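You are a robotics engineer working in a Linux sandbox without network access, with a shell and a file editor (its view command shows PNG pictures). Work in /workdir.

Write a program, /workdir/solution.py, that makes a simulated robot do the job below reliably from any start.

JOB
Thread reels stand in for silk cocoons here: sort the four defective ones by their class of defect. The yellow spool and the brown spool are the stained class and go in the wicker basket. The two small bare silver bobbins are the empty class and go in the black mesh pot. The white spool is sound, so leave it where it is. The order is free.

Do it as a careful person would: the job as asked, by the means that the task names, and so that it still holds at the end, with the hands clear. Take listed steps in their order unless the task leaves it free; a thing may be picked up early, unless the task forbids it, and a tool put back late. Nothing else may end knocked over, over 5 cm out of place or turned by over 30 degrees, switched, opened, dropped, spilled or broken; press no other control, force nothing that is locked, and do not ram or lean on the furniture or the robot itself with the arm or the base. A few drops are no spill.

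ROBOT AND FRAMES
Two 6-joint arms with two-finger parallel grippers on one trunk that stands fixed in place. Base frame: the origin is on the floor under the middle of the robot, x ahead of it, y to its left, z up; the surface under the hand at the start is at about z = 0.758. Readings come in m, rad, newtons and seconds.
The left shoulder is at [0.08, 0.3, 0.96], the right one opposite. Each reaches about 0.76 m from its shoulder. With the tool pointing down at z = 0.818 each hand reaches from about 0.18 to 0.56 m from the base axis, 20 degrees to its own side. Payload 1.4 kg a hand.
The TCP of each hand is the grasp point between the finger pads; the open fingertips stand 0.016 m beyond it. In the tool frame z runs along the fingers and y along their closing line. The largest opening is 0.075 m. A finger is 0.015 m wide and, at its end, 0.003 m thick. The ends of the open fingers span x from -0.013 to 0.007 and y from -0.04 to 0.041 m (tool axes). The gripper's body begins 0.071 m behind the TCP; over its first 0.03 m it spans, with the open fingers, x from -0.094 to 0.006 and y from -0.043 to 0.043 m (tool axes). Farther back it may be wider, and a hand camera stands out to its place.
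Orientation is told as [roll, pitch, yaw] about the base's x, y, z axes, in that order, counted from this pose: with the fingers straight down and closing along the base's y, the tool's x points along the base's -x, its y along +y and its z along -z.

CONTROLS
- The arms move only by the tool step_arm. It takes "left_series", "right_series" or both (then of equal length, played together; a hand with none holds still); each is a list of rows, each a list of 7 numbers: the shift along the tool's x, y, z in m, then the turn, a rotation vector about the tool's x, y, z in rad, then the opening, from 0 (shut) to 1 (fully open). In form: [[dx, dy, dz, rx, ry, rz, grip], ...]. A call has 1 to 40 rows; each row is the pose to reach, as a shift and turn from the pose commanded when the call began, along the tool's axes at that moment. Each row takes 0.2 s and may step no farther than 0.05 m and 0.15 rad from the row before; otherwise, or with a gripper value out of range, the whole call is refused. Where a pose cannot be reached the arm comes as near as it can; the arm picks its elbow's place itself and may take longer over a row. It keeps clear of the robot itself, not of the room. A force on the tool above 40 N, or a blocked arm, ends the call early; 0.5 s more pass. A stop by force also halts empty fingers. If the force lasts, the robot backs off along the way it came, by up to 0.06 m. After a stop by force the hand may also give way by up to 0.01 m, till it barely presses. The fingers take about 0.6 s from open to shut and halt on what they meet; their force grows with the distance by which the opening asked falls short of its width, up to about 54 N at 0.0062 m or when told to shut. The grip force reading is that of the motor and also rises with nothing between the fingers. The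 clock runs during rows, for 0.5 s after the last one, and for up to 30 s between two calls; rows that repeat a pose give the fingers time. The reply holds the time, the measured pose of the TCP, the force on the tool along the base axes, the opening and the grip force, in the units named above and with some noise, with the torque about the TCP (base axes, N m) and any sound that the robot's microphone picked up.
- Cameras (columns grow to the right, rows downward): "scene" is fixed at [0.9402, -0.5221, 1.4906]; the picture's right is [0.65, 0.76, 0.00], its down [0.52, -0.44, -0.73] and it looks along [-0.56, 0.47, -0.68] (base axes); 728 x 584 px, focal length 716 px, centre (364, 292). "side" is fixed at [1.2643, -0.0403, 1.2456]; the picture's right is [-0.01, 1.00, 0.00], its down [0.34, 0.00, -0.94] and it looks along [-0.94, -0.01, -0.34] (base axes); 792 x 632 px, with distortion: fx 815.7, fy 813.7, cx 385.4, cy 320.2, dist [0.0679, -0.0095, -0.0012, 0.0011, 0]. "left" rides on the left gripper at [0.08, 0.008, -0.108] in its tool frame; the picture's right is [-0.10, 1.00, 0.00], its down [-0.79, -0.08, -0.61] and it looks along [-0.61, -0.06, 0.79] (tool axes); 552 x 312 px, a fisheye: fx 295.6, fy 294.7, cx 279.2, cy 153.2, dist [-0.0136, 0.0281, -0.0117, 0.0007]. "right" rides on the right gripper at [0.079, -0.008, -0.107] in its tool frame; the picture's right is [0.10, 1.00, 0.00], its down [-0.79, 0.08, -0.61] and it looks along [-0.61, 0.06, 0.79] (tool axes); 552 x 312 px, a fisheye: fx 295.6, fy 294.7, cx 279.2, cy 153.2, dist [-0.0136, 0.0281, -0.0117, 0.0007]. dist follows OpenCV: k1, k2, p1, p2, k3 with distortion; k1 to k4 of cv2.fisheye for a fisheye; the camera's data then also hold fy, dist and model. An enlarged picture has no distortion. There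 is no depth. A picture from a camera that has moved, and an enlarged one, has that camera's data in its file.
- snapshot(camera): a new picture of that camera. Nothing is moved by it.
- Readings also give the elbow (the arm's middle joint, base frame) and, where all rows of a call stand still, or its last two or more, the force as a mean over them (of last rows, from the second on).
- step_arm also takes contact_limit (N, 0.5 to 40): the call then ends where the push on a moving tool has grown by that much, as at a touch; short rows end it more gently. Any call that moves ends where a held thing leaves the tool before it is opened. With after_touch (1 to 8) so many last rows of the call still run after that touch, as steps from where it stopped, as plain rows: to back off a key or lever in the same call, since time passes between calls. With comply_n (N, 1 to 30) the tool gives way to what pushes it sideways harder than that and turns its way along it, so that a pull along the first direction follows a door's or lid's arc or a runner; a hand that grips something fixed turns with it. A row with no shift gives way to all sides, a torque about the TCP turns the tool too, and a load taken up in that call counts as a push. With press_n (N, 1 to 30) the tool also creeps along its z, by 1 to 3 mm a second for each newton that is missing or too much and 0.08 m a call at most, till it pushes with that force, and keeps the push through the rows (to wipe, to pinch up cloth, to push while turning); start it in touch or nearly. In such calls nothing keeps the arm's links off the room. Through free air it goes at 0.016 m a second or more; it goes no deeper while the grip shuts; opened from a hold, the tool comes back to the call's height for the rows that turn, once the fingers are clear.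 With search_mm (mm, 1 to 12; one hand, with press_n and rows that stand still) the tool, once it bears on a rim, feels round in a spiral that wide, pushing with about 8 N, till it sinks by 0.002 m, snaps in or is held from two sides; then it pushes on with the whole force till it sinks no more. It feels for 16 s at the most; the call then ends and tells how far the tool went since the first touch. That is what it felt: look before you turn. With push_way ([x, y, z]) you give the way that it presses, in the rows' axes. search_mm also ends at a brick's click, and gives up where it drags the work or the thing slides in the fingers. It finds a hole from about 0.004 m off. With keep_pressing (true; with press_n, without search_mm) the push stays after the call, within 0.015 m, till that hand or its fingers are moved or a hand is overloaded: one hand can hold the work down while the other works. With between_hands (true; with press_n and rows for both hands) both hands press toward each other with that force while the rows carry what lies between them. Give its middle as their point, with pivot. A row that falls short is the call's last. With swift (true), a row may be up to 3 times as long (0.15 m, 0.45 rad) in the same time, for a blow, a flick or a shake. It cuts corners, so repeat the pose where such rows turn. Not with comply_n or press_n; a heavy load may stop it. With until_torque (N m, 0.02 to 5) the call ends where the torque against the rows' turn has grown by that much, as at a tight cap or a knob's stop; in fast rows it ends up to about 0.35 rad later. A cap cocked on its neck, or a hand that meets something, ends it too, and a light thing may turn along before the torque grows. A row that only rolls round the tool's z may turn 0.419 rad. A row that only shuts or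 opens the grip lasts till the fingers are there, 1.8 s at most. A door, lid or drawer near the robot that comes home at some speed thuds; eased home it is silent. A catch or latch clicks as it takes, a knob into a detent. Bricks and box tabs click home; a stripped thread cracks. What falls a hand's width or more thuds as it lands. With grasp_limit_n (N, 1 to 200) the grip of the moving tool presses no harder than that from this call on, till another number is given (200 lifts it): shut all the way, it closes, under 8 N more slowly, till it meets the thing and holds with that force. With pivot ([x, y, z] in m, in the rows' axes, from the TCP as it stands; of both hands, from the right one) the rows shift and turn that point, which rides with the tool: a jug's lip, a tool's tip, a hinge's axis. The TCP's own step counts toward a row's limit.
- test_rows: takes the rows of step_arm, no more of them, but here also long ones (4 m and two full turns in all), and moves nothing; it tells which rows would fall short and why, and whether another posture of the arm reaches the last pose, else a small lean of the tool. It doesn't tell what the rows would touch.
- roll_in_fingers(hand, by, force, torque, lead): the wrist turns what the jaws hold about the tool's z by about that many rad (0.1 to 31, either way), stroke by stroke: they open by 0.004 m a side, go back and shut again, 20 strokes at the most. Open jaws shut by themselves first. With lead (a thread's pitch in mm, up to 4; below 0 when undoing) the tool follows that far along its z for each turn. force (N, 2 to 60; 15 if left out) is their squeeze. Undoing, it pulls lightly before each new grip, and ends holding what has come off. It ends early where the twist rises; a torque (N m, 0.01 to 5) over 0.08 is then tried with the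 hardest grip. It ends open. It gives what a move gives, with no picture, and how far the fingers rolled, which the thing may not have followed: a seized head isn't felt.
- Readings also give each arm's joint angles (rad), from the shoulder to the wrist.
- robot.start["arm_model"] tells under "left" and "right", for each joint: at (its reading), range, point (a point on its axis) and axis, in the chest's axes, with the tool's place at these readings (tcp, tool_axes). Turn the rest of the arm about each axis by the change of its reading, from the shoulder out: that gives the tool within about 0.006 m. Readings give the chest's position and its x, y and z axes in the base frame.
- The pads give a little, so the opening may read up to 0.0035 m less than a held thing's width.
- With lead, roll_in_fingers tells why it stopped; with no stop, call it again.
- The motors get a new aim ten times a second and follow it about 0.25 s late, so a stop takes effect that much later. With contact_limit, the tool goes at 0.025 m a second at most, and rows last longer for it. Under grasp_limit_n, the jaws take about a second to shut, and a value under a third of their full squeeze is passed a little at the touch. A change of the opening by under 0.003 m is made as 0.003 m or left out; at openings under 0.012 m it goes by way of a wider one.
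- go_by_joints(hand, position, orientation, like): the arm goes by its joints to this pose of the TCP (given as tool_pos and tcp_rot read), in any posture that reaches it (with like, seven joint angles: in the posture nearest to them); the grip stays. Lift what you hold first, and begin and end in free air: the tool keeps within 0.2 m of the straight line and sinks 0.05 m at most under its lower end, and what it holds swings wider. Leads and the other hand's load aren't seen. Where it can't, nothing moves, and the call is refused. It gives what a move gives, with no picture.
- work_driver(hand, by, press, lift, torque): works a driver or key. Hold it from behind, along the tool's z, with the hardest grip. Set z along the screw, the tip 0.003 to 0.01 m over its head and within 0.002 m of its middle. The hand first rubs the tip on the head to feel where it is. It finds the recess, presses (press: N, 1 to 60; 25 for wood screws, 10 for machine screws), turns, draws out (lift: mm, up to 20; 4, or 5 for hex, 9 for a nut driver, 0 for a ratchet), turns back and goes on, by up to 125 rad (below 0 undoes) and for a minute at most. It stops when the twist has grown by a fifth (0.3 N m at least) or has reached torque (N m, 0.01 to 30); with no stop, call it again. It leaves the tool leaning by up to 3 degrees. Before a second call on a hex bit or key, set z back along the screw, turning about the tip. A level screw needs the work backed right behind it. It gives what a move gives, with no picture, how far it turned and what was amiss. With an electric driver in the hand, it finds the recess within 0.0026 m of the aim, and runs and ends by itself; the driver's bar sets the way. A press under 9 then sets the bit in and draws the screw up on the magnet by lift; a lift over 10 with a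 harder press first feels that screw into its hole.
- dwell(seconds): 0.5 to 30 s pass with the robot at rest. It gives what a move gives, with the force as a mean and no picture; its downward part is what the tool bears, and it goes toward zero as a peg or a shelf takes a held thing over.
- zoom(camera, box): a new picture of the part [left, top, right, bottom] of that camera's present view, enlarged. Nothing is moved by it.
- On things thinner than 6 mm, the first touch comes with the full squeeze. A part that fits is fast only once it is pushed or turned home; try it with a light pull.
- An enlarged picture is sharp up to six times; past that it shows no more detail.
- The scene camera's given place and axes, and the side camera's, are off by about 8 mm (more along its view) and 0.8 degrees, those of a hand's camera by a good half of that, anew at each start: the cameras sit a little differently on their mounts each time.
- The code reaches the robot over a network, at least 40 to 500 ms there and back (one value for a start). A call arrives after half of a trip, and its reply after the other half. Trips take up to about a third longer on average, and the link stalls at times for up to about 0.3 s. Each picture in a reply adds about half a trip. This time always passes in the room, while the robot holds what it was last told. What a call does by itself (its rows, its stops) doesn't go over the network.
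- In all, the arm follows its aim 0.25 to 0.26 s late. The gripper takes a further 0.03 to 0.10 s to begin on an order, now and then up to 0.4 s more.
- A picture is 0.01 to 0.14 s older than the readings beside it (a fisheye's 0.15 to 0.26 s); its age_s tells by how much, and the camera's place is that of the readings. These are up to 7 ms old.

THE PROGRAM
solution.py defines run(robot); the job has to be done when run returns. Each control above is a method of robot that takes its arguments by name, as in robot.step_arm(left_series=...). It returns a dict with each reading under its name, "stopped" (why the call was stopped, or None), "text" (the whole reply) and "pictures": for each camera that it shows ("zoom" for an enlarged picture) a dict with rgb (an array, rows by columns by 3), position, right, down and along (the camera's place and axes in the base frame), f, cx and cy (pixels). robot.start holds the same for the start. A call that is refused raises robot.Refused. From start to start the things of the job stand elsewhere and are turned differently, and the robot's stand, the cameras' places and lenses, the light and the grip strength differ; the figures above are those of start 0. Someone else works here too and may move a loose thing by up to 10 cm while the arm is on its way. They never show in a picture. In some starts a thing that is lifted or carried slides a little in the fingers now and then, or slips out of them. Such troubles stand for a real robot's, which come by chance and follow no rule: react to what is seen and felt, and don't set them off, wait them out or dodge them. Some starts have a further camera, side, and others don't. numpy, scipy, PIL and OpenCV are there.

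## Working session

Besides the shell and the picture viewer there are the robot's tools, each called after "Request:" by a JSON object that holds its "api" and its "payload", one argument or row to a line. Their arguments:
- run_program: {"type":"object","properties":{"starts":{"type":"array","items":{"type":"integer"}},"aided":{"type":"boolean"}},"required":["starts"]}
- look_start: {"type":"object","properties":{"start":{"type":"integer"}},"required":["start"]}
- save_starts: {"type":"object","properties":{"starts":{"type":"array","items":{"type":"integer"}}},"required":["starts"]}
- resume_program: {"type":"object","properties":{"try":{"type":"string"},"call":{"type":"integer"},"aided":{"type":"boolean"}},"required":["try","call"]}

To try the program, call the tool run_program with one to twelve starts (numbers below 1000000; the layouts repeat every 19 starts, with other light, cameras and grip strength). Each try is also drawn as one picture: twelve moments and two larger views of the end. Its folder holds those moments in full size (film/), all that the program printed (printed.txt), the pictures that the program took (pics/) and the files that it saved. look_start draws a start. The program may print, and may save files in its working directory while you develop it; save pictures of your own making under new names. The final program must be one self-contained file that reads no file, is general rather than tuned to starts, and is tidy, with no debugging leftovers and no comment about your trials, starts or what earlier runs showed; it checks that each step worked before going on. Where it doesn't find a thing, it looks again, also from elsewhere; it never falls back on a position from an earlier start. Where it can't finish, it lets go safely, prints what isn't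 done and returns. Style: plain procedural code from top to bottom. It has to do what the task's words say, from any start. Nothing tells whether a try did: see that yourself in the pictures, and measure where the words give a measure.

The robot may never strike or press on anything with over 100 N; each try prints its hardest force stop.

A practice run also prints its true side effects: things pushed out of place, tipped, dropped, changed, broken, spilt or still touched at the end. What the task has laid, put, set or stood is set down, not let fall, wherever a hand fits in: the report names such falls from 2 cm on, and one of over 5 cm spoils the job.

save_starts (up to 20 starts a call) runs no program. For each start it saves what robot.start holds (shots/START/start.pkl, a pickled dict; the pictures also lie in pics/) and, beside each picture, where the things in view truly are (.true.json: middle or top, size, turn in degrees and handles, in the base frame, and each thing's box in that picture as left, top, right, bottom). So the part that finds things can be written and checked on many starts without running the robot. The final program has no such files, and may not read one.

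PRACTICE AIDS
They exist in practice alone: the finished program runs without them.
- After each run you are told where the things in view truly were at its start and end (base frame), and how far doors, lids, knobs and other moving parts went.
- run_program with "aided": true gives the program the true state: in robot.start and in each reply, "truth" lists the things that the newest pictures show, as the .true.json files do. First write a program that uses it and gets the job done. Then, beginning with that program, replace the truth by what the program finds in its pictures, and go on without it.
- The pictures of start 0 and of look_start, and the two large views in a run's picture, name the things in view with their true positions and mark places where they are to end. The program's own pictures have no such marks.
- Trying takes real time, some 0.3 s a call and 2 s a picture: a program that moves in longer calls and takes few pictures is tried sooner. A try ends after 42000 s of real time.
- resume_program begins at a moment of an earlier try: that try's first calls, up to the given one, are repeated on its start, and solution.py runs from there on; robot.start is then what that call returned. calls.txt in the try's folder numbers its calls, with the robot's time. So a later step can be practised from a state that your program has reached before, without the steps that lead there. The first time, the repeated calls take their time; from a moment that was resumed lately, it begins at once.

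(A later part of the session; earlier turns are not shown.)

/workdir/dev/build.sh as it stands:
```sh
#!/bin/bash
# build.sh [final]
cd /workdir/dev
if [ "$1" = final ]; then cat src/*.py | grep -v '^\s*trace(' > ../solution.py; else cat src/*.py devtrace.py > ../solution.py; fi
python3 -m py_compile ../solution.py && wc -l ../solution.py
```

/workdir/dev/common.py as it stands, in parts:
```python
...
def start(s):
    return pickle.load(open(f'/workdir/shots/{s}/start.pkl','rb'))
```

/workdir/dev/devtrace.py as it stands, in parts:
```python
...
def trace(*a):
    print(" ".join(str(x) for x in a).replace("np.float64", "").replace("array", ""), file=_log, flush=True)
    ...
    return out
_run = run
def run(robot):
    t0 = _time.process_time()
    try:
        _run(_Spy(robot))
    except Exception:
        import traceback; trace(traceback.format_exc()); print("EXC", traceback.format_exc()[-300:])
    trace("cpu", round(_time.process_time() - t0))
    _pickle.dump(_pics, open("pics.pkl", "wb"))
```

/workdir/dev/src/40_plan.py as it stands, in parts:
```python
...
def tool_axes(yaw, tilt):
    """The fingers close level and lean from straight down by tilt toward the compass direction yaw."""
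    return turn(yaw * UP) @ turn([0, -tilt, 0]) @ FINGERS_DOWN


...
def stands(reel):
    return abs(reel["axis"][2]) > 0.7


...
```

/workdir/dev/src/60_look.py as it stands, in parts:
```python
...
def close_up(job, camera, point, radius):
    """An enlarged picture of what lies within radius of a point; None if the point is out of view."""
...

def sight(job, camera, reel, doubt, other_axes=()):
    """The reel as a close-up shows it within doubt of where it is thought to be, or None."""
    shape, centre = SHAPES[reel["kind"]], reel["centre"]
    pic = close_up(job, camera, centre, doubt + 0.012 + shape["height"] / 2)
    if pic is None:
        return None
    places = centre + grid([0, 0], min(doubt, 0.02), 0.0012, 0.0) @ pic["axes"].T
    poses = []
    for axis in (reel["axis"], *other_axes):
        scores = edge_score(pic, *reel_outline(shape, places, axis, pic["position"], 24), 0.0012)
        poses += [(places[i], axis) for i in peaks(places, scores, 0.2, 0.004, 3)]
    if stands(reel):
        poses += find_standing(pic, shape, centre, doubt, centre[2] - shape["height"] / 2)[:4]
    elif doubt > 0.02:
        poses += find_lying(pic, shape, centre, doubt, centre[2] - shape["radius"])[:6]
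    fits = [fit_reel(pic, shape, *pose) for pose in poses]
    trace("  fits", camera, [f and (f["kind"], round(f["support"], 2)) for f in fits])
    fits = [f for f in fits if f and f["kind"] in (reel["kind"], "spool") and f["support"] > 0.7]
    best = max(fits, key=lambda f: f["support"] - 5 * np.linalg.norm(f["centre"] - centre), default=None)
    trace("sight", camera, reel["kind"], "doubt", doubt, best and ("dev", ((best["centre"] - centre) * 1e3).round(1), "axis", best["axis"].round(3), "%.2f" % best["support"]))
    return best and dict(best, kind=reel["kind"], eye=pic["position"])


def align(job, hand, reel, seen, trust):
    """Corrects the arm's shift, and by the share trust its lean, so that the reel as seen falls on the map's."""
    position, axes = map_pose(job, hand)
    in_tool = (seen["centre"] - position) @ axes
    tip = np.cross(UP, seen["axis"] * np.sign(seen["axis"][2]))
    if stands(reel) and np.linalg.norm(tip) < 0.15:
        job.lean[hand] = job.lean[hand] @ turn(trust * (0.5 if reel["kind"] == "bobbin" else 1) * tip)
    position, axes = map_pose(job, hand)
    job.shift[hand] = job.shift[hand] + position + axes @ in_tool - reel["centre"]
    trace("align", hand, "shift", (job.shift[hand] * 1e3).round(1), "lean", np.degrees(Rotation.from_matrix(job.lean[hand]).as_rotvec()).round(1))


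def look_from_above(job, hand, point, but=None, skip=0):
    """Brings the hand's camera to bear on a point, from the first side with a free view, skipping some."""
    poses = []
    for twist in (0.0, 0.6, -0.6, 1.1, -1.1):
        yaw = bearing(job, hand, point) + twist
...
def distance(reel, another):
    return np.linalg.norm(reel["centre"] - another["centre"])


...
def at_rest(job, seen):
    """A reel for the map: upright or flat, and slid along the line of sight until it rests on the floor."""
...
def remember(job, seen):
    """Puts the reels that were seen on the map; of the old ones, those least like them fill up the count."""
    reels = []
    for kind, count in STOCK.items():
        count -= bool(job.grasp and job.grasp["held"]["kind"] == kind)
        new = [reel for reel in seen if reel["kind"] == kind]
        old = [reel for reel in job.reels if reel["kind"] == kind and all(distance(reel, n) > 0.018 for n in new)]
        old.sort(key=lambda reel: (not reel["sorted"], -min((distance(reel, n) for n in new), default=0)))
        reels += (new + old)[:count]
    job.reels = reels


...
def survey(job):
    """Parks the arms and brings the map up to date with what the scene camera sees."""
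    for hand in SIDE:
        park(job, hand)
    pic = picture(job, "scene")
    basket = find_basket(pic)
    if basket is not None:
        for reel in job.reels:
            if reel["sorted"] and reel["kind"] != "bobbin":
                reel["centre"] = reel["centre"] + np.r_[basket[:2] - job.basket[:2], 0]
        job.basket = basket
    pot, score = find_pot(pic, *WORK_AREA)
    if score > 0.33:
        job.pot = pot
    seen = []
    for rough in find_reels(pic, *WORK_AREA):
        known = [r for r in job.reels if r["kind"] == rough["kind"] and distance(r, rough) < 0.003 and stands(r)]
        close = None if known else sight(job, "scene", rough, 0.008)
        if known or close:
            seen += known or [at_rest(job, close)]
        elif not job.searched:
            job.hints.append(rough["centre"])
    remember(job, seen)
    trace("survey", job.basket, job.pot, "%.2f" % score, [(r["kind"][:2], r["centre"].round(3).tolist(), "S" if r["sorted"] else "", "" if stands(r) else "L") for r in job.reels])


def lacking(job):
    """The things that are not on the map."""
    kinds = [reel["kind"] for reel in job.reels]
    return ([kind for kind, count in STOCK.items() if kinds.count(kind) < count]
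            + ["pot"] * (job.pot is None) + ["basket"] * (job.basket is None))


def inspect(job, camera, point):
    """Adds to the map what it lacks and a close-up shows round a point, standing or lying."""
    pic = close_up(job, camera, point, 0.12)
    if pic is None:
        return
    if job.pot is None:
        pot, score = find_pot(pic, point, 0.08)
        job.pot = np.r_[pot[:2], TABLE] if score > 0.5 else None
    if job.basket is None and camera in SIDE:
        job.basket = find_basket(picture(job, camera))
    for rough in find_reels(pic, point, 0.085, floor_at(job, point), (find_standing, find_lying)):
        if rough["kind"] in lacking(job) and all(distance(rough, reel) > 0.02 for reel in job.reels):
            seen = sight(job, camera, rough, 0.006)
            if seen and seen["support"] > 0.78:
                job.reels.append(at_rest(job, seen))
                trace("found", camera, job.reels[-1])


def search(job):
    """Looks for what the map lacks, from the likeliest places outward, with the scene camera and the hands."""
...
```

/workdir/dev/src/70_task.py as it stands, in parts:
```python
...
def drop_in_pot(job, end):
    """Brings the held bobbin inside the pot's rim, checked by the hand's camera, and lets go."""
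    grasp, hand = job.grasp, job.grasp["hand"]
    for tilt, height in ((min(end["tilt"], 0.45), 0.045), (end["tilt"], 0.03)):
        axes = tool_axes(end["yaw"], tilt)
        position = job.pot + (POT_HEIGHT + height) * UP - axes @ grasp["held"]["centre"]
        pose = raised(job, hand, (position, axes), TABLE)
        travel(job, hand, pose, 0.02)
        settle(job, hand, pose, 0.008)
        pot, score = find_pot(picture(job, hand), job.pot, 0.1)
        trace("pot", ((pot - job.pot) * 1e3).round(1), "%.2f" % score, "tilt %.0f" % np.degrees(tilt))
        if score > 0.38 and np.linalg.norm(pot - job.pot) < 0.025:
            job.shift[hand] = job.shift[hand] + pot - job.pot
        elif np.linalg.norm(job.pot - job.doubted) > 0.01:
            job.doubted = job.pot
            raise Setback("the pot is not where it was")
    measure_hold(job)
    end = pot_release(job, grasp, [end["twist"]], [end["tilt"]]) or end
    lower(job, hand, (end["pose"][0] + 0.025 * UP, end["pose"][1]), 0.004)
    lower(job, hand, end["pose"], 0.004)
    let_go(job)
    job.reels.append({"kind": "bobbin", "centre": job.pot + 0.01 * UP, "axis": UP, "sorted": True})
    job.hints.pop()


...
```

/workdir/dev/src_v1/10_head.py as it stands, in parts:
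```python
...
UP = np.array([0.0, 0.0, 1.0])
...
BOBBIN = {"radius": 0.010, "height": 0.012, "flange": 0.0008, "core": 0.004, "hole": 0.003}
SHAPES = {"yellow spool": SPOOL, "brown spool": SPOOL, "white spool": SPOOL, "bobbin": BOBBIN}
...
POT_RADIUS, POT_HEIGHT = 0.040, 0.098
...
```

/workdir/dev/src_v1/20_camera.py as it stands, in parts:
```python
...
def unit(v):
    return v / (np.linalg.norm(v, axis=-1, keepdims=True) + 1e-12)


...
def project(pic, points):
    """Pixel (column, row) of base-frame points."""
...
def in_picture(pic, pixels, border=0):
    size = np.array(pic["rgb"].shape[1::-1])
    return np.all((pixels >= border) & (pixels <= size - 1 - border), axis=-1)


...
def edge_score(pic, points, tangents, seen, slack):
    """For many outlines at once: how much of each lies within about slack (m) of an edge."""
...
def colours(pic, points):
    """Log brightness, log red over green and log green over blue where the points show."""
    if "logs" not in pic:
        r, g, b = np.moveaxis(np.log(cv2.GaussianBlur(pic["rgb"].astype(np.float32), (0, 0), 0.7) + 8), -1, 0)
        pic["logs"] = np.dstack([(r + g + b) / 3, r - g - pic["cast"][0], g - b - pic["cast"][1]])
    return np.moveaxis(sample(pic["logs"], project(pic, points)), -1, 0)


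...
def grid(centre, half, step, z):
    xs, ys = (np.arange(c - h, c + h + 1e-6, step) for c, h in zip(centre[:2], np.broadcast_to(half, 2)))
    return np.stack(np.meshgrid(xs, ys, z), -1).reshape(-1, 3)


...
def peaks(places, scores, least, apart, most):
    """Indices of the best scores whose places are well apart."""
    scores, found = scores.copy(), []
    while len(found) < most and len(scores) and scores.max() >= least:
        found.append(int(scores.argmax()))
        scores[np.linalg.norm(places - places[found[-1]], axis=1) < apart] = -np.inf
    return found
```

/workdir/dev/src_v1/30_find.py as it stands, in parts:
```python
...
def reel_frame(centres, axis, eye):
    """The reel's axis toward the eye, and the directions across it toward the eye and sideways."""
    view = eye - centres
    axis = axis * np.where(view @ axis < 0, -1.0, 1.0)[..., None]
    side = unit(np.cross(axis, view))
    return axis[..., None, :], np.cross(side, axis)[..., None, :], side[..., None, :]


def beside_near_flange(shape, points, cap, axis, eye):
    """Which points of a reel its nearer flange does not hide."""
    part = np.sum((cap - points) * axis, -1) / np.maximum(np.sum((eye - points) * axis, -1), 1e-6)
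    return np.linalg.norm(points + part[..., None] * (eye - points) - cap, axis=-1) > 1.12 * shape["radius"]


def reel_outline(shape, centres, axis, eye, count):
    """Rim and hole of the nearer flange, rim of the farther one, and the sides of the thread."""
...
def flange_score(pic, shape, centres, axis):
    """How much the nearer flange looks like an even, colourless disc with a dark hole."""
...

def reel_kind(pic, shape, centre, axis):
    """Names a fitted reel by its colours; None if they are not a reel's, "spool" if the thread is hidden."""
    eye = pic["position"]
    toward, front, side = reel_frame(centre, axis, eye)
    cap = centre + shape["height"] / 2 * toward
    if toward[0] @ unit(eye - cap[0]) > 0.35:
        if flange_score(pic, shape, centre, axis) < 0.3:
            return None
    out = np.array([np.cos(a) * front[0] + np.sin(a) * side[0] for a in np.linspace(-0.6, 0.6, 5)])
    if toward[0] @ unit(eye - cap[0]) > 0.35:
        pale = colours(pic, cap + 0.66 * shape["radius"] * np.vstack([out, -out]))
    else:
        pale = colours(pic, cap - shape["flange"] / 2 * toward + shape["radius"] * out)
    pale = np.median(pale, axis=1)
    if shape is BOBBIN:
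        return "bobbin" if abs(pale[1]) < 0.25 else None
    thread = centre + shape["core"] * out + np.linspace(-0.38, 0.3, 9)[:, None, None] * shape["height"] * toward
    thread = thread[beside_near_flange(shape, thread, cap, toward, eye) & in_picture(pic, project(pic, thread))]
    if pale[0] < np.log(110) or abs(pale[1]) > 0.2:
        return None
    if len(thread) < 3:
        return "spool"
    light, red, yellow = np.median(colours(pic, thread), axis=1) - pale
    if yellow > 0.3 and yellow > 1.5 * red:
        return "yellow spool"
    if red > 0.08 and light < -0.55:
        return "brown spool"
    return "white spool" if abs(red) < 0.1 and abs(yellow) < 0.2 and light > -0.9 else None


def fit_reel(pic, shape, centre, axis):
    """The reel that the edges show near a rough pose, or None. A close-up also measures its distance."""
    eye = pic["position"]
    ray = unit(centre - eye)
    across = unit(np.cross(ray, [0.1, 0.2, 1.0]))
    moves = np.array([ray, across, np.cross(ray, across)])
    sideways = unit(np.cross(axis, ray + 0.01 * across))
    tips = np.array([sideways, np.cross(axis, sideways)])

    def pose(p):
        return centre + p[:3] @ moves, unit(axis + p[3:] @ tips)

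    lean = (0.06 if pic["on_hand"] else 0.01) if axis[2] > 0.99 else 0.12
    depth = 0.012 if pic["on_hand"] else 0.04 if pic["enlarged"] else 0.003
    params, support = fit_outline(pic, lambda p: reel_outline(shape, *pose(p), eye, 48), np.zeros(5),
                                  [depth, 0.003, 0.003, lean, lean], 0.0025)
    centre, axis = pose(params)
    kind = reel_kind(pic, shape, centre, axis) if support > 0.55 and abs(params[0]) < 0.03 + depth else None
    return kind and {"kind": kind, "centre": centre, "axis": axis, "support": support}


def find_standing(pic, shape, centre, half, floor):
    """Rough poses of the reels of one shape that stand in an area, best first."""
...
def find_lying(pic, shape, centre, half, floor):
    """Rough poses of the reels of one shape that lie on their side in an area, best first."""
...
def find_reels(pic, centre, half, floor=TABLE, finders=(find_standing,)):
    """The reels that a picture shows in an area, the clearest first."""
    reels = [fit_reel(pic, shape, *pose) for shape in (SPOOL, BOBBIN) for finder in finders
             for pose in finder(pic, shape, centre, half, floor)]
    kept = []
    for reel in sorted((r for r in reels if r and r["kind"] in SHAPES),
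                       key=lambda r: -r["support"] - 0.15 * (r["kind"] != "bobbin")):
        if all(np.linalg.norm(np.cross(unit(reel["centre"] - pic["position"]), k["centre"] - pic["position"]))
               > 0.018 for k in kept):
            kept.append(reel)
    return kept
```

View /workdir/dev/a.png

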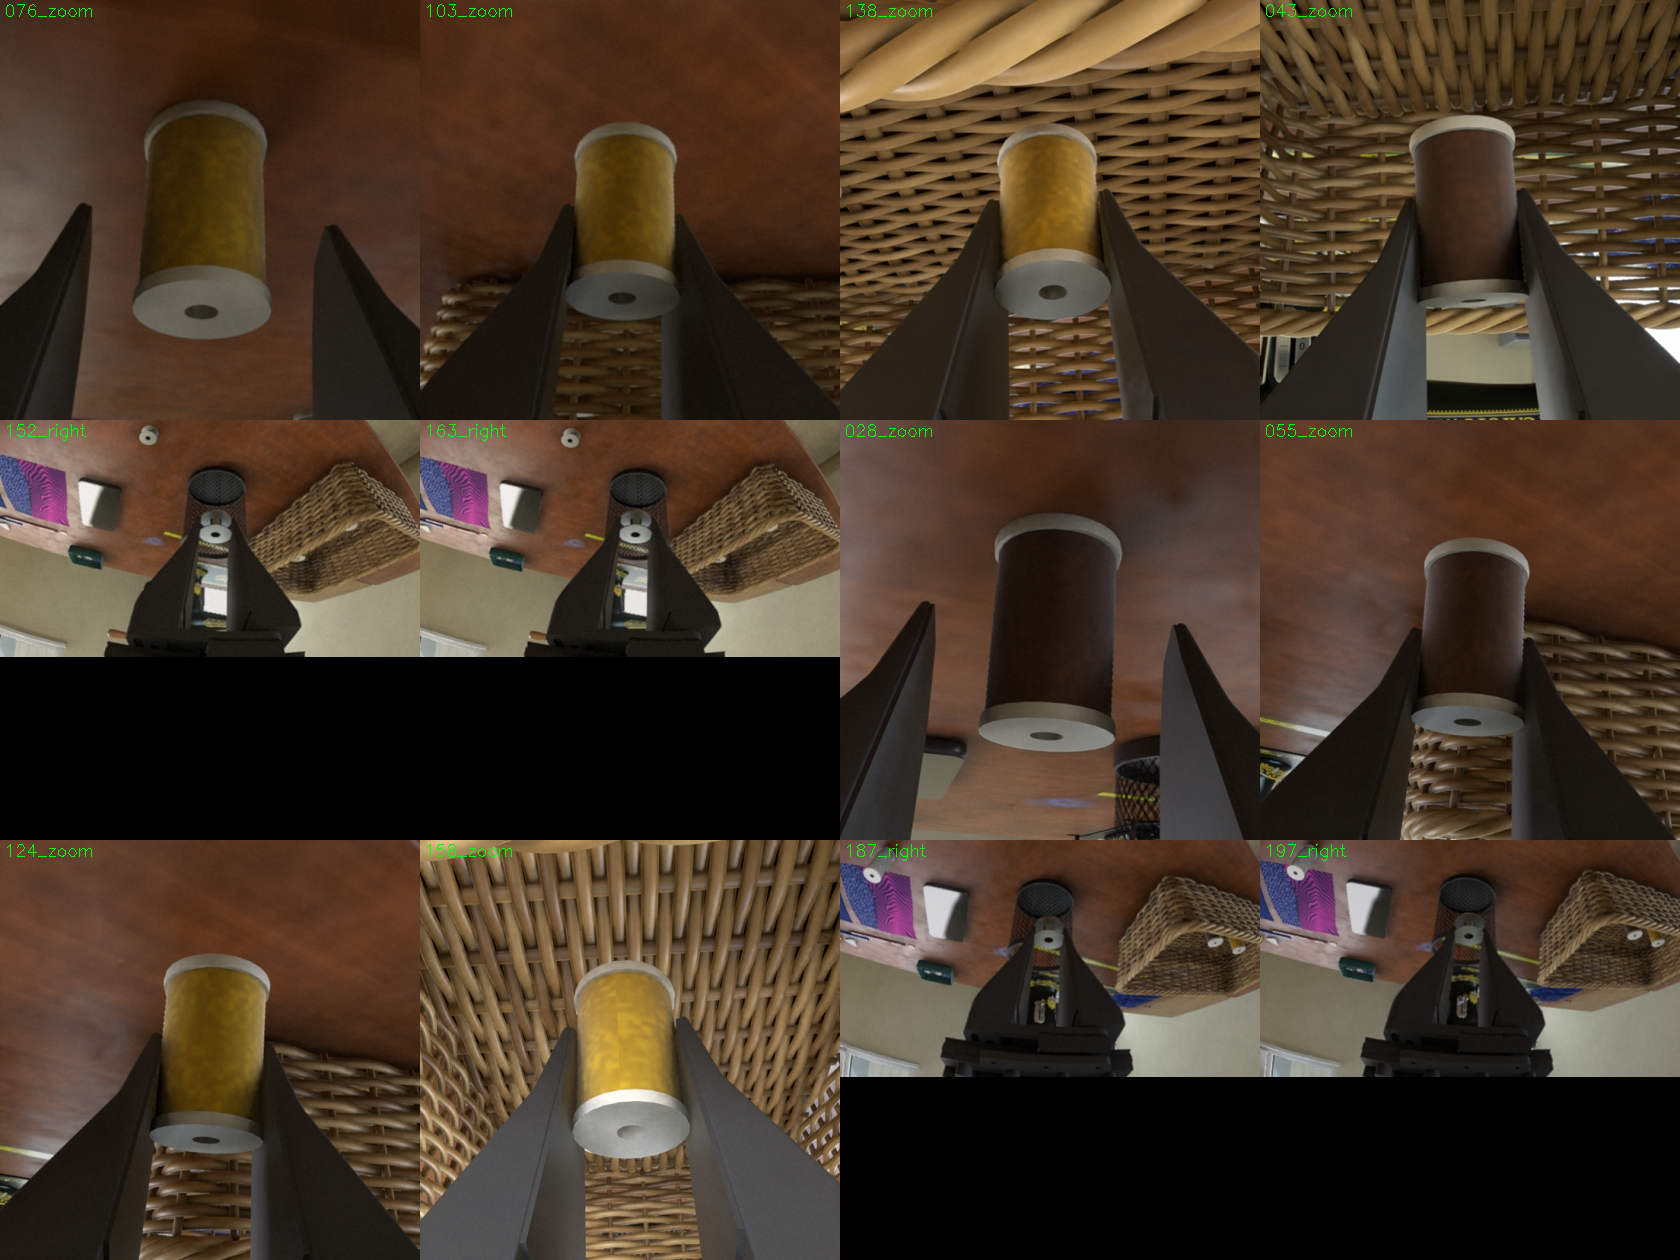

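```bash
cd /workdir/dev; cat > sub.py <<'E'
def sub(p,a,b):
    p='/workdir/dev/'+p; s=open(p).read(); assert s.count(a)==1,(p,s.count(a),a); open(p,'w').write(s.replace(a,b))
def func(p,name,text):
    """replace a top-level function"""
    import re
    p='/workdir/dev/'+p; s=open(p).read(); a=s.index('def '+name+'(')
    m=re.search(r'\n\n\n(?=\S)',s[a:]); b=a+m.start()+1 if m else len(s)
    open(p,'w').write(s[:a]+text.strip('\n')+'\n'+s[b:])
E
python3 - <<'E'
from sub import *
func('src/30_find.py','reel_kind','''
def reel_kind(pic, shape, centre, axis):
    """Names a fitted reel by its colours; None if they are not clearly a reel's."""
    eye = pic["position"]
    toward, front, side = reel_frame(centre, axis, eye)
    cap = centre + shape["height"] / 2 * toward
    out = np.array([np.cos(a) * front[0] + np.sin(a) * side[0] for a in np.linspace(-0.6, 0.6, 5)])
    if toward[0] @ unit(eye - cap[0]) > 0.35:
        if flange_score(pic, shape, centre, axis) < 0.3:
            return None
        pale = colours(pic, cap + 0.66 * shape["radius"] * np.vstack([out, -out]))
    else:
        pale = colours(pic, cap - shape["flange"] / 2 * toward + shape["radius"] * out)
    pale = np.median(pale, axis=1)
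    if shape is BOBBIN:
        return "bobbin" if abs(pale[1]) < 0.25 else None
    thread = centre + shape["core"] * out + np.linspace(-0.38, 0.3, 9)[:, None, None] * shape["height"] * toward
    thread = thread[beside_near_flange(shape, thread, cap, toward, eye) & in_picture(pic, project(pic, thread))]
    if pale[0] < np.log(70 if pic["on_hand"] else 100) or abs(pale[1]) > 0.2 or len(thread) < 3:
        return None
    light, red, yellow = np.median(colours(pic, thread), axis=1) - pale
    pic["dbg"] = np.r_[np.exp(pale[0]), pale[1:], light, red, yellow].round(2)  # trace(
    if yellow > 0.25 and yellow > 1.5 * red:
        return "yellow spool"
    if red > 0.08 and light < -0.55:
        return "brown spool"
    return "white spool" if abs(red) < 0.1 and abs(yellow) < 0.15 and light > -0.9 else None
''')
sub('src/30_find.py','''    centre, axis = pose(params)
    kind = reel_kind(pic, shape, centre, axis) if support > 0.55 and abs(params[0]) < 0.03 + depth else None
    return kind and {"kind": kind, "centre": centre, "axis": axis, "support": support}
''','''    if support < 0.55 or abs(params[0]) > 0.03 + depth:
        return None
    centre, axis = pose(params)
    return {"kind": reel_kind(pic, shape, centre, axis), "centre": centre, "axis": axis, "support": support,
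            "dbg": pic.pop("dbg", None),  # trace(
            "eye": eye}
''')
sub('src/30_find.py','if r and r["kind"] in SHAPES','if r and r["kind"]')
func('src/60_look.py','sight','''
def sight(job, camera, reel, doubt, other_axes=()):
    """The reel as a close-up shows it within doubt of where it is thought to be, or None.

    A clear outline close to that place counts even where the colours, given as "looks", do not agree.
    """
    shape, centre = SHAPES[reel["kind"]], reel["centre"]
    pic = close_up(job, camera, centre, doubt + 0.012 + shape["height"] / 2)
    if pic is None:
        return None
    places = centre + grid([0, 0], min(doubt, 0.02), 0.0012, 0.0) @ pic["axes"].T
    poses = []
    for axis in (reel["axis"], *other_axes):
        scores = edge_score(pic, *reel_outline(shape, places, axis, pic["position"], 24), 0.0012)
        poses += [(places[i], axis) for i in peaks(places, scores, 0.2, 0.004, 3)]
    if stands(reel):
        poses += find_standing(pic, shape, centre, doubt, centre[2] - shape["height"] / 2)[:4]
    elif doubt > 0.02:
        poses += find_lying(pic, shape, centre, doubt, centre[2] - shape["radius"])[:6]
    best, most = None, 0.0
    for fit in filter(None, (fit_reel(pic, shape, *pose) for pose in poses)):
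        aside = np.linalg.norm(np.cross(fit["centre"] - centre, unit(centre - pic["position"])))
        agrees = fit["kind"] == reel["kind"]
        merit = fit["support"] + 0.1 * agrees - 4 * aside
        trace("  fit", fit["kind"], "%.2f aside %.1f" % (fit["support"], aside * 1e3))
        if fit["support"] > (0.7 if agrees else 0.8) and (agrees or aside < 0.02) and merit > most:
            best, most = dict(fit, kind=reel["kind"], looks=fit["kind"]), merit
    trace("sight", camera, reel["kind"], "doubt", doubt, best and ("dev", ((best["centre"] - centre) * 1e3).round(1), "axis", best["axis"].round(3), "%.2f" % best["support"], best["looks"], best["dbg"]))
    return best


def identify(job, camera, rough):
    """A roughly found reel as a close-up shows and names it, ready for the map; None if it is none."""
    seen = sight(job, camera, rough, 0.008)
    if not seen or not seen["looks"] or seen["support"] < 0.76:
        return None
    reel = at_rest(job, dict(seen, kind=seen["looks"]))
    return None if reel["kind"] == "bobbin" and reel["sorted"] else reel
''')
sub('src/60_look.py','''        close = None if known else sight(job, "scene", rough, 0.008)
        if known or close:
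            seen += known or [at_rest(job, close)]
''','''        reel = known[0] if known else identify(job, "scene", rough)
        if reel:
            seen.append(reel)
''')
sub('src/60_look.py','''            seen = sight(job, camera, rough, 0.006)
            if seen and seen["support"] > 0.78:
                job.reels.append(at_rest(job, seen))
''','''            reel = identify(job, camera, rough)
            if reel and reel["kind"] in lacking(job):
                job.reels.append(reel)
''')
sub('src/60_look.py','''        old = [reel for reel in job.reels if reel["kind"] == kind and all(distance(reel, n) > 0.018 for n in new)]''',
'''        old = [reel for reel in job.reels if reel["kind"] == kind
               and all(distance(reel, n) > 0.018 or reel["sorted"] != n["sorted"] for n in new)]''')
sub('src/60_look.py','''        known = [r for r in job.reels if r["kind"] == rough["kind"] and distance(r, rough) < 0.003 and stands(r)]
''','''        if job.pot is not None and np.linalg.norm((rough["centre"] - job.pot)[:2]) < POT_RADIUS:
            continue
        known = [r for r in job.reels if r["kind"] == rough["kind"] and distance(r, rough) < 0.003 and stands(r)]
''')
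sub('src/70_task.py','''    for tilt, height in ((min(end["tilt"], 0.45), 0.045), (end["tilt"], 0.03)):
        axes = tool_axes(end["yaw"], tilt)
        position = job.pot + (POT_HEIGHT + height) * UP''','''    for tilt in sorted({min(end["tilt"], 0.8), end["tilt"]}):
        axes = tool_axes(end["yaw"], tilt)
        position = job.pot + (POT_HEIGHT + 0.04) * UP''')
sub('src/70_task.py','''        elif np.linalg.norm(job.pot - job.doubted) > 0.01:''','''        elif score > 0.55 or np.linalg.norm(job.pot - job.doubted) > 0.01:''')
sub('build.sh',"grep -v '^\\s*trace('","grep -v '^\\s*trace(\\|# trace($'")
sub('devtrace.py','_run = run','''_sight = sight
_sights = []
def sight(job, camera, reel, doubt, other_axes=()):
    k = job.robot.k
    out = _sight(job, camera, reel, doubt, other_axes)
    if job.robot.k > k: _sights.append(dict(n=job.robot.k, camera=camera, reel=dict(reel), doubt=doubt, other_axes=other_axes, out=out))
    return out
_run = run''')
sub('devtrace.py','''    _pickle.dump(_pics, open("pics.pkl", "wb"))''','''    _pickle.dump(_pics, open("pics.pkl", "wb")); _pickle.dump(_sights, open("sights.pkl", "wb"))''')
E
./build.sh; python3 mont.py 3 400 ../runs/009_start6/pics/{091,165,113}_zoom.png
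```

```text
1313 ../solution.py
```

View /workdir/dev/a.png

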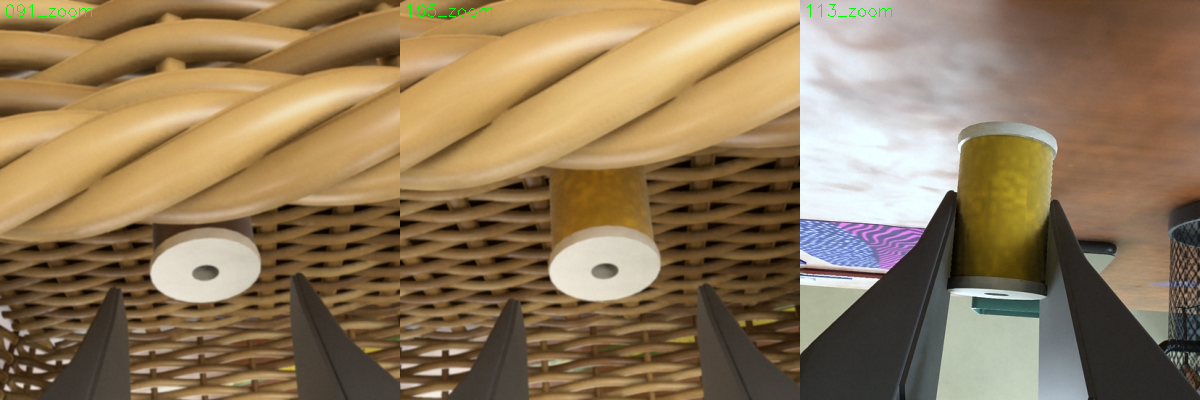

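```bash
cd /workdir/dev; ls; wc -l src/*; cat src/10_head.py src/20_camera.py src/30_find.py
```

```text
a.png
b.png
build.sh
calib1.py
cam.py
common.py
devtrace.py
explib.py
fails.py
fr.py
geo.py
kin.py
ld.py
lg.sh
m0.png
m1.png
m2.png
mont.py
o1.txt
o2.txt
src
src_v1
sub.py
t_col.py
t_cont.py
t_cont2.py
t_fit.py
t_plan.py
t_reels.py
t_rim.py
t_tip.py
   46 src/10_head.py
  139 src/20_camera.py
  155 src/30_find.py
   89 src/35_containers.py
  285 src/40_plan.py
   92 src/50_move.py
  268 src/60_look.py
  186 src/70_task.py
 1260 total
"""Sorts thread reels: the stained spools into the wicker basket, the empty bobbins into the mesh pot.

The fixed cameras give a rough map of the table. The camera on the hand then measures each reel and
the pot against the fingertips, so the arm's own errors drop out. A reel whose container is out of
the reach of the hand that can take it is stood on a free spot of the table for the other hand.
"""
import itertools
from types import SimpleNamespace

import cv2
import numpy as np
from scipy.optimize import minimize
from scipy.spatial.transform import Rotation

TABLE = 0.758
WOOD_TINT = (0.45, 0.39)
UP = np.array([0.0, 0.0, 1.0])

SPOOL = {"radius": 0.014, "height": 0.043, "flange": 0.0027, "core": 0.0127, "hole": 0.0034}
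BOBBIN = {"radius": 0.010, "height": 0.012, "flange": 0.0008, "core": 0.004, "hole": 0.003}
SHAPES = {"yellow spool": SPOOL, "brown spool": SPOOL, "white spool": SPOOL, "bobbin": BOBBIN}
STOCK = {"brown spool": 1, "yellow spool": 1, "bobbin": 2, "white spool": 1}
CONTAINER = {"brown spool": "basket", "yellow spool": "basket", "bobbin": "pot"}
WORK_AREA = ([0.56, -0.05], [0.28, 0.55])
POT_RADIUS, POT_HEIGHT = 0.040, 0.098
BASKET_RIM, BASKET_FOOT = np.array([0.160, 0.110]), np.array([0.138, 0.088])
BASKET_HEIGHT, BASKET_FLOOR, BASKET_CORNER, BASKET_WALL = 0.100, 0.008, 0.035, 0.014

FINGERS_DOWN = np.diag([-1.0, 1.0, -1.0])
SIDE = {"left": 1, "right": -1}
FULL_OPENING = 0.075
GRIP_FORCE = 20
# The hand in its tool frame: the camera's place, the outline of a finger as the camera sees it, the
# finger's sections (z, farthest x, thickness) and the point where the wrist's last two axes cross.
HAND_CAMERA = np.array([0.080, 0.008, -0.108])
FINGER_OUTLINE = np.array([[-0.025, 0.0001, -0.005], [-0.0055, 0, 0.016], [0.0065, 0, 0.016],
                           [0.0065, 0.0026, 0.016], [0.007, 0.0078, -0.0122], [0.007, 0.0141, -0.028]])
FINGER_SECTIONS = [(0.016, -0.006, 0.003), (0.007, -0.014, 0.005), (-0.002, -0.022, 0.006),
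                   (-0.012, -0.031, 0.008), (-0.021, -0.039, 0.012), (-0.030, -0.046, 0.015),
                   (-0.040, -0.061, 0.018), (-0.051, -0.094, 0.022), (-0.068, -0.094, 0.022)]
WRIST = np.array([-0.044, 0.0, -0.167])
UPPER_ARM, FOREARM, WRIST_LINK = 0.264, 0.252, 0.074


class Setback(Exception):
    """A step did not work out; the robot has to look again before it goes on."""


# ---------------------------------------------------------------- cameras

def unit(v):
    return v / (np.linalg.norm(v, axis=-1, keepdims=True) + 1e-12)


def turn(rotvec):
    return Rotation.from_rotvec(rotvec).as_matrix()


def camera_axes(pic):
    u, _, vt = np.linalg.svd(np.array([pic["right"], pic["down"], pic["along"]]).T)
    return u @ vt


def project(pic, points):
    """Pixel (column, row) of base-frame points."""
    x, y, z = np.moveaxis((points - pic["position"]) @ pic["axes"], -1, 0)
    if pic.get("model") == "fisheye":
        k = pic["dist"]
        r = np.hypot(x, y) + 1e-12
        t = np.arctan2(r, z)
        t2 = np.minimum(t * t, 2.5)
        s = t * (1 + t2 * (k[0] + t2 * (k[1] + t2 * (k[2] + t2 * k[3])))) / r
    else:
        s = 1 / np.maximum(z, 1e-3)
        if "dist" in pic:
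            r2 = np.minimum((x * x + y * y) * s * s, 1.0)
            s = s * (1 + r2 * (pic["dist"][0] + r2 * pic["dist"][1]))
    return np.stack([pic["f"] * x * s + pic["cx"], pic.get("fy", pic["f"]) * y * s + pic["cy"]], -1)


def in_picture(pic, pixels, border=0):
    size = np.array(pic["rgb"].shape[1::-1])
    return np.all((pixels >= border) & (pixels <= size - 1 - border), axis=-1)


def sample(image, pixels):
    """Interpolated image values at an array of pixels."""
    flat = pixels.reshape(-1, 2).astype(np.float32)
    count = len(flat)
    grid = np.pad(flat, ((0, 1024 - count % 1024), (0, 0))).reshape(-1, 1024, 2)
    values = cv2.remap(image, grid, None, cv2.INTER_LINEAR, borderMode=cv2.BORDER_REPLICATE)
    return values.reshape(-1, *image.shape[2:])[:count].reshape(pixels.shape[:-1] + image.shape[2:])


def fit_outline(pic, outline, start, spread, reach):
    """Moves a model's outline onto the picture's edges.

    outline(params) gives points, their tangents and which of them are seen. spread is how far
    each parameter is expected to be off, reach how far (m) the first search for an edge goes.
    Returns the parameters and the share of the outline that lies on an edge.
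    """
    image = cv2.GaussianBlur(np.sqrt(pic["rgb"].astype(np.float32)), (0, 0), 1.0)
    params, spread = np.array(start, float), np.array(spread, float)
    scale = pic["f"] / np.linalg.norm(outline(params)[0].mean(0) - pic["position"])
    for width in np.geomspace(max(reach * scale, 4.0), 3.0, 9):
        points, tangents, seen = outline(params)
        pixels = project(pic, points)
        normals = unit(project(pic, points + 1e-4 * tangents) - pixels)[:, ::-1] * [1, -1]
        steps = np.arange(-np.ceil(width) - 1, np.ceil(width) + 1.5, 0.5)
        profile = sample(image, pixels[:, None] + steps[:, None] * normals[:, None])
        slope = np.linalg.norm(profile[:, 4:] - profile[:, :-4], axis=2)
        steps = steps[2:-2]
        best = np.argmax(slope * np.exp(-0.5 * (steps / width) ** 2), axis=1)
        near = np.abs(steps - steps[best, None]) <= 1.5
        shift = (slope ** 4 * near) @ steps / ((slope ** 4 * near).sum(1) + 1e-12)
        strength = slope[np.arange(len(best)), best]
        usable = seen & in_picture(pic, pixels, 2) & (strength > 0.5)
        edges = pixels + shift[:, None] * normals

        def misses(p):
            return np.sum((project(pic, outline(p)[0]) - edges) * normals, axis=1)

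        for _ in range(3):
            miss = misses(params)
            slopes = np.array([(misses(params + 1e-3 * d) - miss) / 1e-3 for d in np.diag(spread)]).T
            noise = 0.3 * width
            weight = usable / (1 + (miss / noise) ** 2) ** 2 / noise ** 2 * 0.1
            params -= spread * np.linalg.solve((slopes.T * weight) @ slopes + np.eye(len(params)),
                                               (slopes.T * weight) @ miss + (params - start) / spread)
    on_edge = usable & (np.abs(misses(params)) < max(1.0, 0.0004 * scale))
    return params, on_edge.sum() / max(seen.sum(), 1)


def edge_score(pic, points, tangents, seen, slack):
    """For many outlines at once: how much of each lies within about slack (m) of an edge."""
    gap = max(1.0, slack * pic["f"] / np.linalg.norm(points.reshape(-1, 3).mean(0) - pic["position"]))
    key = ("soft", round(gap))
    if key not in pic:
        pic[key] = cv2.GaussianBlur(np.sqrt(pic["rgb"].astype(np.float32)), (0, 0), 0.5 * round(gap))
    pixels = project(pic, points)
    normals = gap * unit(project(pic, points + 1e-4 * tangents) - pixels)[..., ::-1] * [1, -1]
    jump = np.linalg.norm(sample(pic[key], pixels + normals) - sample(pic[key], pixels - normals), axis=-1)
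    return np.sum(np.tanh(jump / 2.5) * seen * in_picture(pic, pixels), axis=-1) / np.sum(seen, axis=-1)


def colours(pic, points):
    """Log brightness, log red over green and log green over blue where the points show."""
    if "logs" not in pic:
        r, g, b = np.moveaxis(np.log(cv2.GaussianBlur(pic["rgb"].astype(np.float32), (0, 0), 0.7) + 8), -1, 0)
        pic["logs"] = np.dstack([(r + g + b) / 3, r - g - pic["cast"][0], g - b - pic["cast"][1]])
    return np.moveaxis(sample(pic["logs"], project(pic, points)), -1, 0)


def is_wood(pic, points):
    _, red, yellow = colours(pic, points)
    return (red > 0.3) & (red + yellow > 0.55) & (yellow < 1.3 * red)


def colour_cast(pic):
    """How far the table's wood is from its usual tint in this camera."""
    pic = dict(pic, axes=camera_axes(pic), cast=(0.0, 0.0))
    places = grid([0.55, 0.0], [0.2, 0.7], 0.005, TABLE)
    places = places[in_picture(pic, project(pic, places)) & is_wood(pic, places)]
    if len(places) < 200:
        return 0.0, 0.0
    return tuple(np.clip(np.median(colours(pic, places)[1:], axis=1) - WOOD_TINT, -0.08, 0.08).tolist())


def grid(centre, half, step, z):
    xs, ys = (np.arange(c - h, c + h + 1e-6, step) for c, h in zip(centre[:2], np.broadcast_to(half, 2)))
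    return np.stack(np.meshgrid(xs, ys, z), -1).reshape(-1, 3)


def ring(count):
    a = np.linspace(0, 2 * np.pi, count, endpoint=False)
    return np.c_[np.cos(a), np.sin(a), 0 * a]


def peaks(places, scores, least, apart, most):
    """Indices of the best scores whose places are well apart."""
    scores, found = scores.copy(), []
    while len(found) < most and len(scores) and scores.max() >= least:
        found.append(int(scores.argmax()))
        scores[np.linalg.norm(places - places[found[-1]], axis=1) < apart] = -np.inf
    return found


# ---------------------------------------------------------------- finding things in a picture

def reel_frame(centres, axis, eye):
    """The reel's axis toward the eye, and the directions across it toward the eye and sideways."""
    view = eye - centres
    axis = axis * np.where(view @ axis < 0, -1.0, 1.0)[..., None]
    side = unit(np.cross(axis, view))
    return axis[..., None, :], np.cross(side, axis)[..., None, :], side[..., None, :]


def beside_near_flange(shape, points, cap, axis, eye):
    """Which points of a reel its nearer flange does not hide."""
    part = np.sum((cap - points) * axis, -1) / np.maximum(np.sum((eye - points) * axis, -1), 1e-6)
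    return np.linalg.norm(points + part[..., None] * (eye - points) - cap, axis=-1) > 1.12 * shape["radius"]


def reel_outline(shape, centres, axis, eye, count):
    """Rim and hole of the nearer flange, rim of the farther one, and the sides of the thread."""
    axis, front, side = reel_frame(centres, axis, eye)
    centres = centres[..., None, :]
    cos, sin = ring(count)[:, :1], ring(count)[:, 1:2]
    out, around = cos * front + sin * side, cos * side - sin * front
    facing = np.sum(out * (eye - centres), -1) > shape["radius"]
    cap = centres + shape["height"] / 2 * axis
    along = centres + np.linspace(-0.42, 0.42, count // 4)[:, None] * shape["height"] * axis
    lean = np.minimum(shape["core"] / np.sum(front * (eye - centres), -1, keepdims=True), 1)
    flanks = [along + shape["core"] * (lean * front + s * np.sqrt(1 - lean ** 2) * side) for s in (-1, 1)]
    near = [cap + shape["radius"] * out - shape["flange"] * axis * facing[..., None],
            cap + shape["hole"] * out[..., ::3, :]]
    far = np.concatenate([2 * centres - cap + shape["radius"] * out] + flanks, -2)
    tangents = [around, around[..., ::3, :], around] + [np.broadcast_to(axis, along.shape)] * 2
    wound = np.full(along.shape[:-1], shape is SPOOL)
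    open_cap = np.sum(axis * unit(eye - cap), -1) > 0.25
    seen = [np.ones_like(facing), open_cap & np.ones_like(facing[..., ::3]),
            beside_near_flange(shape, far, cap, axis, eye) & np.concatenate([facing, wound, wound], -1)]
    return np.concatenate(near + [far], -2), np.concatenate(tangents, -2), np.concatenate(seen, -1)


def flange_score(pic, shape, centres, axis):
    """How much the nearer flange looks like an even, colourless disc with a dark hole."""
    axis, front, side = reel_frame(centres, axis, pic["position"])
    cap = centres[..., None, :] + shape["height"] / 2 * axis
    out = ring(8)[:, :1] * front + ring(8)[:, 1:2] * side
    light, red, yellow = colours(pic, cap + 0.66 * shape["radius"] * out)
    hole = colours(pic, cap)[0][..., 0]
    tint = np.mean(np.abs(red - 0.03) + 0.5 * np.abs(yellow - 0.05), -1)
    return np.clip((light.min(-1) - hole) / 0.25, 0, 1) * np.clip(1.4 - tint / 0.2 - 2 * light.std(-1), 0, 1)


def reel_kind(pic, shape, centre, axis):
    """Names a fitted reel by its colours; None if they are not clearly a reel's."""
    eye = pic["position"]
    toward, front, side = reel_frame(centre, axis, eye)
    cap = centre + shape["height"] / 2 * toward
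    out = np.array([np.cos(a) * front[0] + np.sin(a) * side[0] for a in np.linspace(-0.6, 0.6, 5)])
    if toward[0] @ unit(eye - cap[0]) > 0.35:
        if flange_score(pic, shape, centre, axis) < 0.3:
            return None
        pale = colours(pic, cap + 0.66 * shape["radius"] * np.vstack([out, -out]))
    else:
        pale = colours(pic, cap - shape["flange"] / 2 * toward + shape["radius"] * out)
    pale = np.median(pale, axis=1)
    if shape is BOBBIN:
        return "bobbin" if abs(pale[1]) < 0.25 else None
    thread = centre + shape["core"] * out + np.linspace(-0.38, 0.3, 9)[:, None, None] * shape["height"] * toward
    thread = thread[beside_near_flange(shape, thread, cap, toward, eye) & in_picture(pic, project(pic, thread))]
    if pale[0] < np.log(70 if pic["on_hand"] else 100) or abs(pale[1]) > 0.2 or len(thread) < 3:
        return None
    light, red, yellow = np.median(colours(pic, thread), axis=1) - pale
    pic["dbg"] = np.r_[np.exp(pale[0]), pale[1:], light, red, yellow].round(2)  # trace(
    if yellow > 0.25 and yellow > 1.5 * red:
        return "yellow spool"
    if red > 0.08 and light < -0.55:
        return "brown spool"
    return "white spool" if abs(red) < 0.1 and abs(yellow) < 0.15 and light > -0.9 else None


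def fit_reel(pic, shape, centre, axis):
    """The reel that the edges show near a rough pose, or None. A close-up also measures its distance."""
    eye = pic["position"]
    ray = unit(centre - eye)
    across = unit(np.cross(ray, [0.1, 0.2, 1.0]))
    moves = np.array([ray, across, np.cross(ray, across)])
    sideways = unit(np.cross(axis, ray + 0.01 * across))
    tips = np.array([sideways, np.cross(axis, sideways)])

    def pose(p):
        return centre + p[:3] @ moves, unit(axis + p[3:] @ tips)

    lean = (0.06 if pic["on_hand"] else 0.01) if axis[2] > 0.99 else 0.12
    depth = 0.012 if pic["on_hand"] else 0.04 if pic["enlarged"] else 0.003
    params, support = fit_outline(pic, lambda p: reel_outline(shape, *pose(p), eye, 48), np.zeros(5),
                                  [depth, 0.003, 0.003, lean, lean], 0.0025)
    if support < 0.55 or abs(params[0]) > 0.03 + depth:
        return None
    centre, axis = pose(params)
    return {"kind": reel_kind(pic, shape, centre, axis), "centre": centre, "axis": axis, "support": support,
            "dbg": pic.pop("dbg", None),  # trace(
            "eye": eye}


def find_standing(pic, shape, centre, half, floor):
    """Rough poses of the reels of one shape that stand in an area, best first."""
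    places = grid(centre, half, 0.0015, floor + shape["height"] / 2)
    places = places[in_picture(pic, project(pic, places), 2)]
    rim = places + [0.66 * shape["radius"], 0, shape["height"] / 2]
    places = places[np.abs(colours(pic, rim)[1]) < 0.3]
    flange = flange_score(pic, shape, places, UP)
    places, flange = places[flange > 0.25], flange[flange > 0.25]
    if not len(places):
        return []
    scores = flange * edge_score(pic, *reel_outline(shape, places, UP, pic["position"], 24), 0.0015)
    return [(places[i], UP) for i in peaks(places, scores, 0.2, 0.012, 8)]


def find_lying(pic, shape, centre, half, floor):
    """Rough poses of the reels of one shape that lie on their side in an area, best first."""
    places = grid(centre, half, 0.0015, floor + shape["radius"])
    places = places[in_picture(pic, project(pic, places), 2)]
    colours(pic, pic["position"])
    light, red, yellow = np.moveaxis(pic["logs"], -1, 0)
    size = int(0.0035 * pic["f"] / np.linalg.norm(np.r_[centre[:2], floor] - pic["position"])) + 2
    pale = (np.abs(red) < 0.22) & (np.abs(yellow) < 0.3) & (light - cv2.erode(light, np.ones((size, size))) > 0.2)
    pale = cv2.dilate(pale.astype(np.float32), np.ones((size, size)))
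    found, axes, scores = [], [], []
    for axis in ring(24)[:12]:
        left = places
        for end, angle in itertools.product((-0.5, 0.5), (0.0, -0.8, 0.8)):
            _, front, side = reel_frame(left, axis, pic["position"])
            out = np.cos(angle) * front[:, 0] + np.sin(angle) * side[:, 0]
            left = left[sample(pale, project(pic, left + end * shape["height"] * axis + shape["radius"] * out)) > 0.5]
        left = left[::len(left) // 4000 + 1]
        if len(left):
            found.append(left)
            axes += [axis] * len(left)
            scores.append(edge_score(pic, *reel_outline(shape, left, axis, pic["position"], 24), 0.0015))
    if not found:
        return []
    found = np.vstack(found)
    return [(found[i], axes[i]) for i in peaks(found, np.concatenate(scores), 0.35, 0.004, 10)]


def find_reels(pic, centre, half, floor=TABLE, finders=(find_standing,)):
    """The reels that a picture shows in an area, the clearest first."""
    reels = [fit_reel(pic, shape, *pose) for shape in (SPOOL, BOBBIN) for finder in finders
             for pose in finder(pic, shape, centre, half, floor)]
    kept = []
    for reel in sorted((r for r in reels if r and r["kind"]),
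                       key=lambda r: -r["support"] - 0.15 * (r["kind"] != "bobbin")):
        if all(np.linalg.norm(np.cross(unit(reel["centre"] - pic["position"]), k["centre"] - pic["position"]))
               > 0.018 for k in kept):
            kept.append(reel)
    return kept
```

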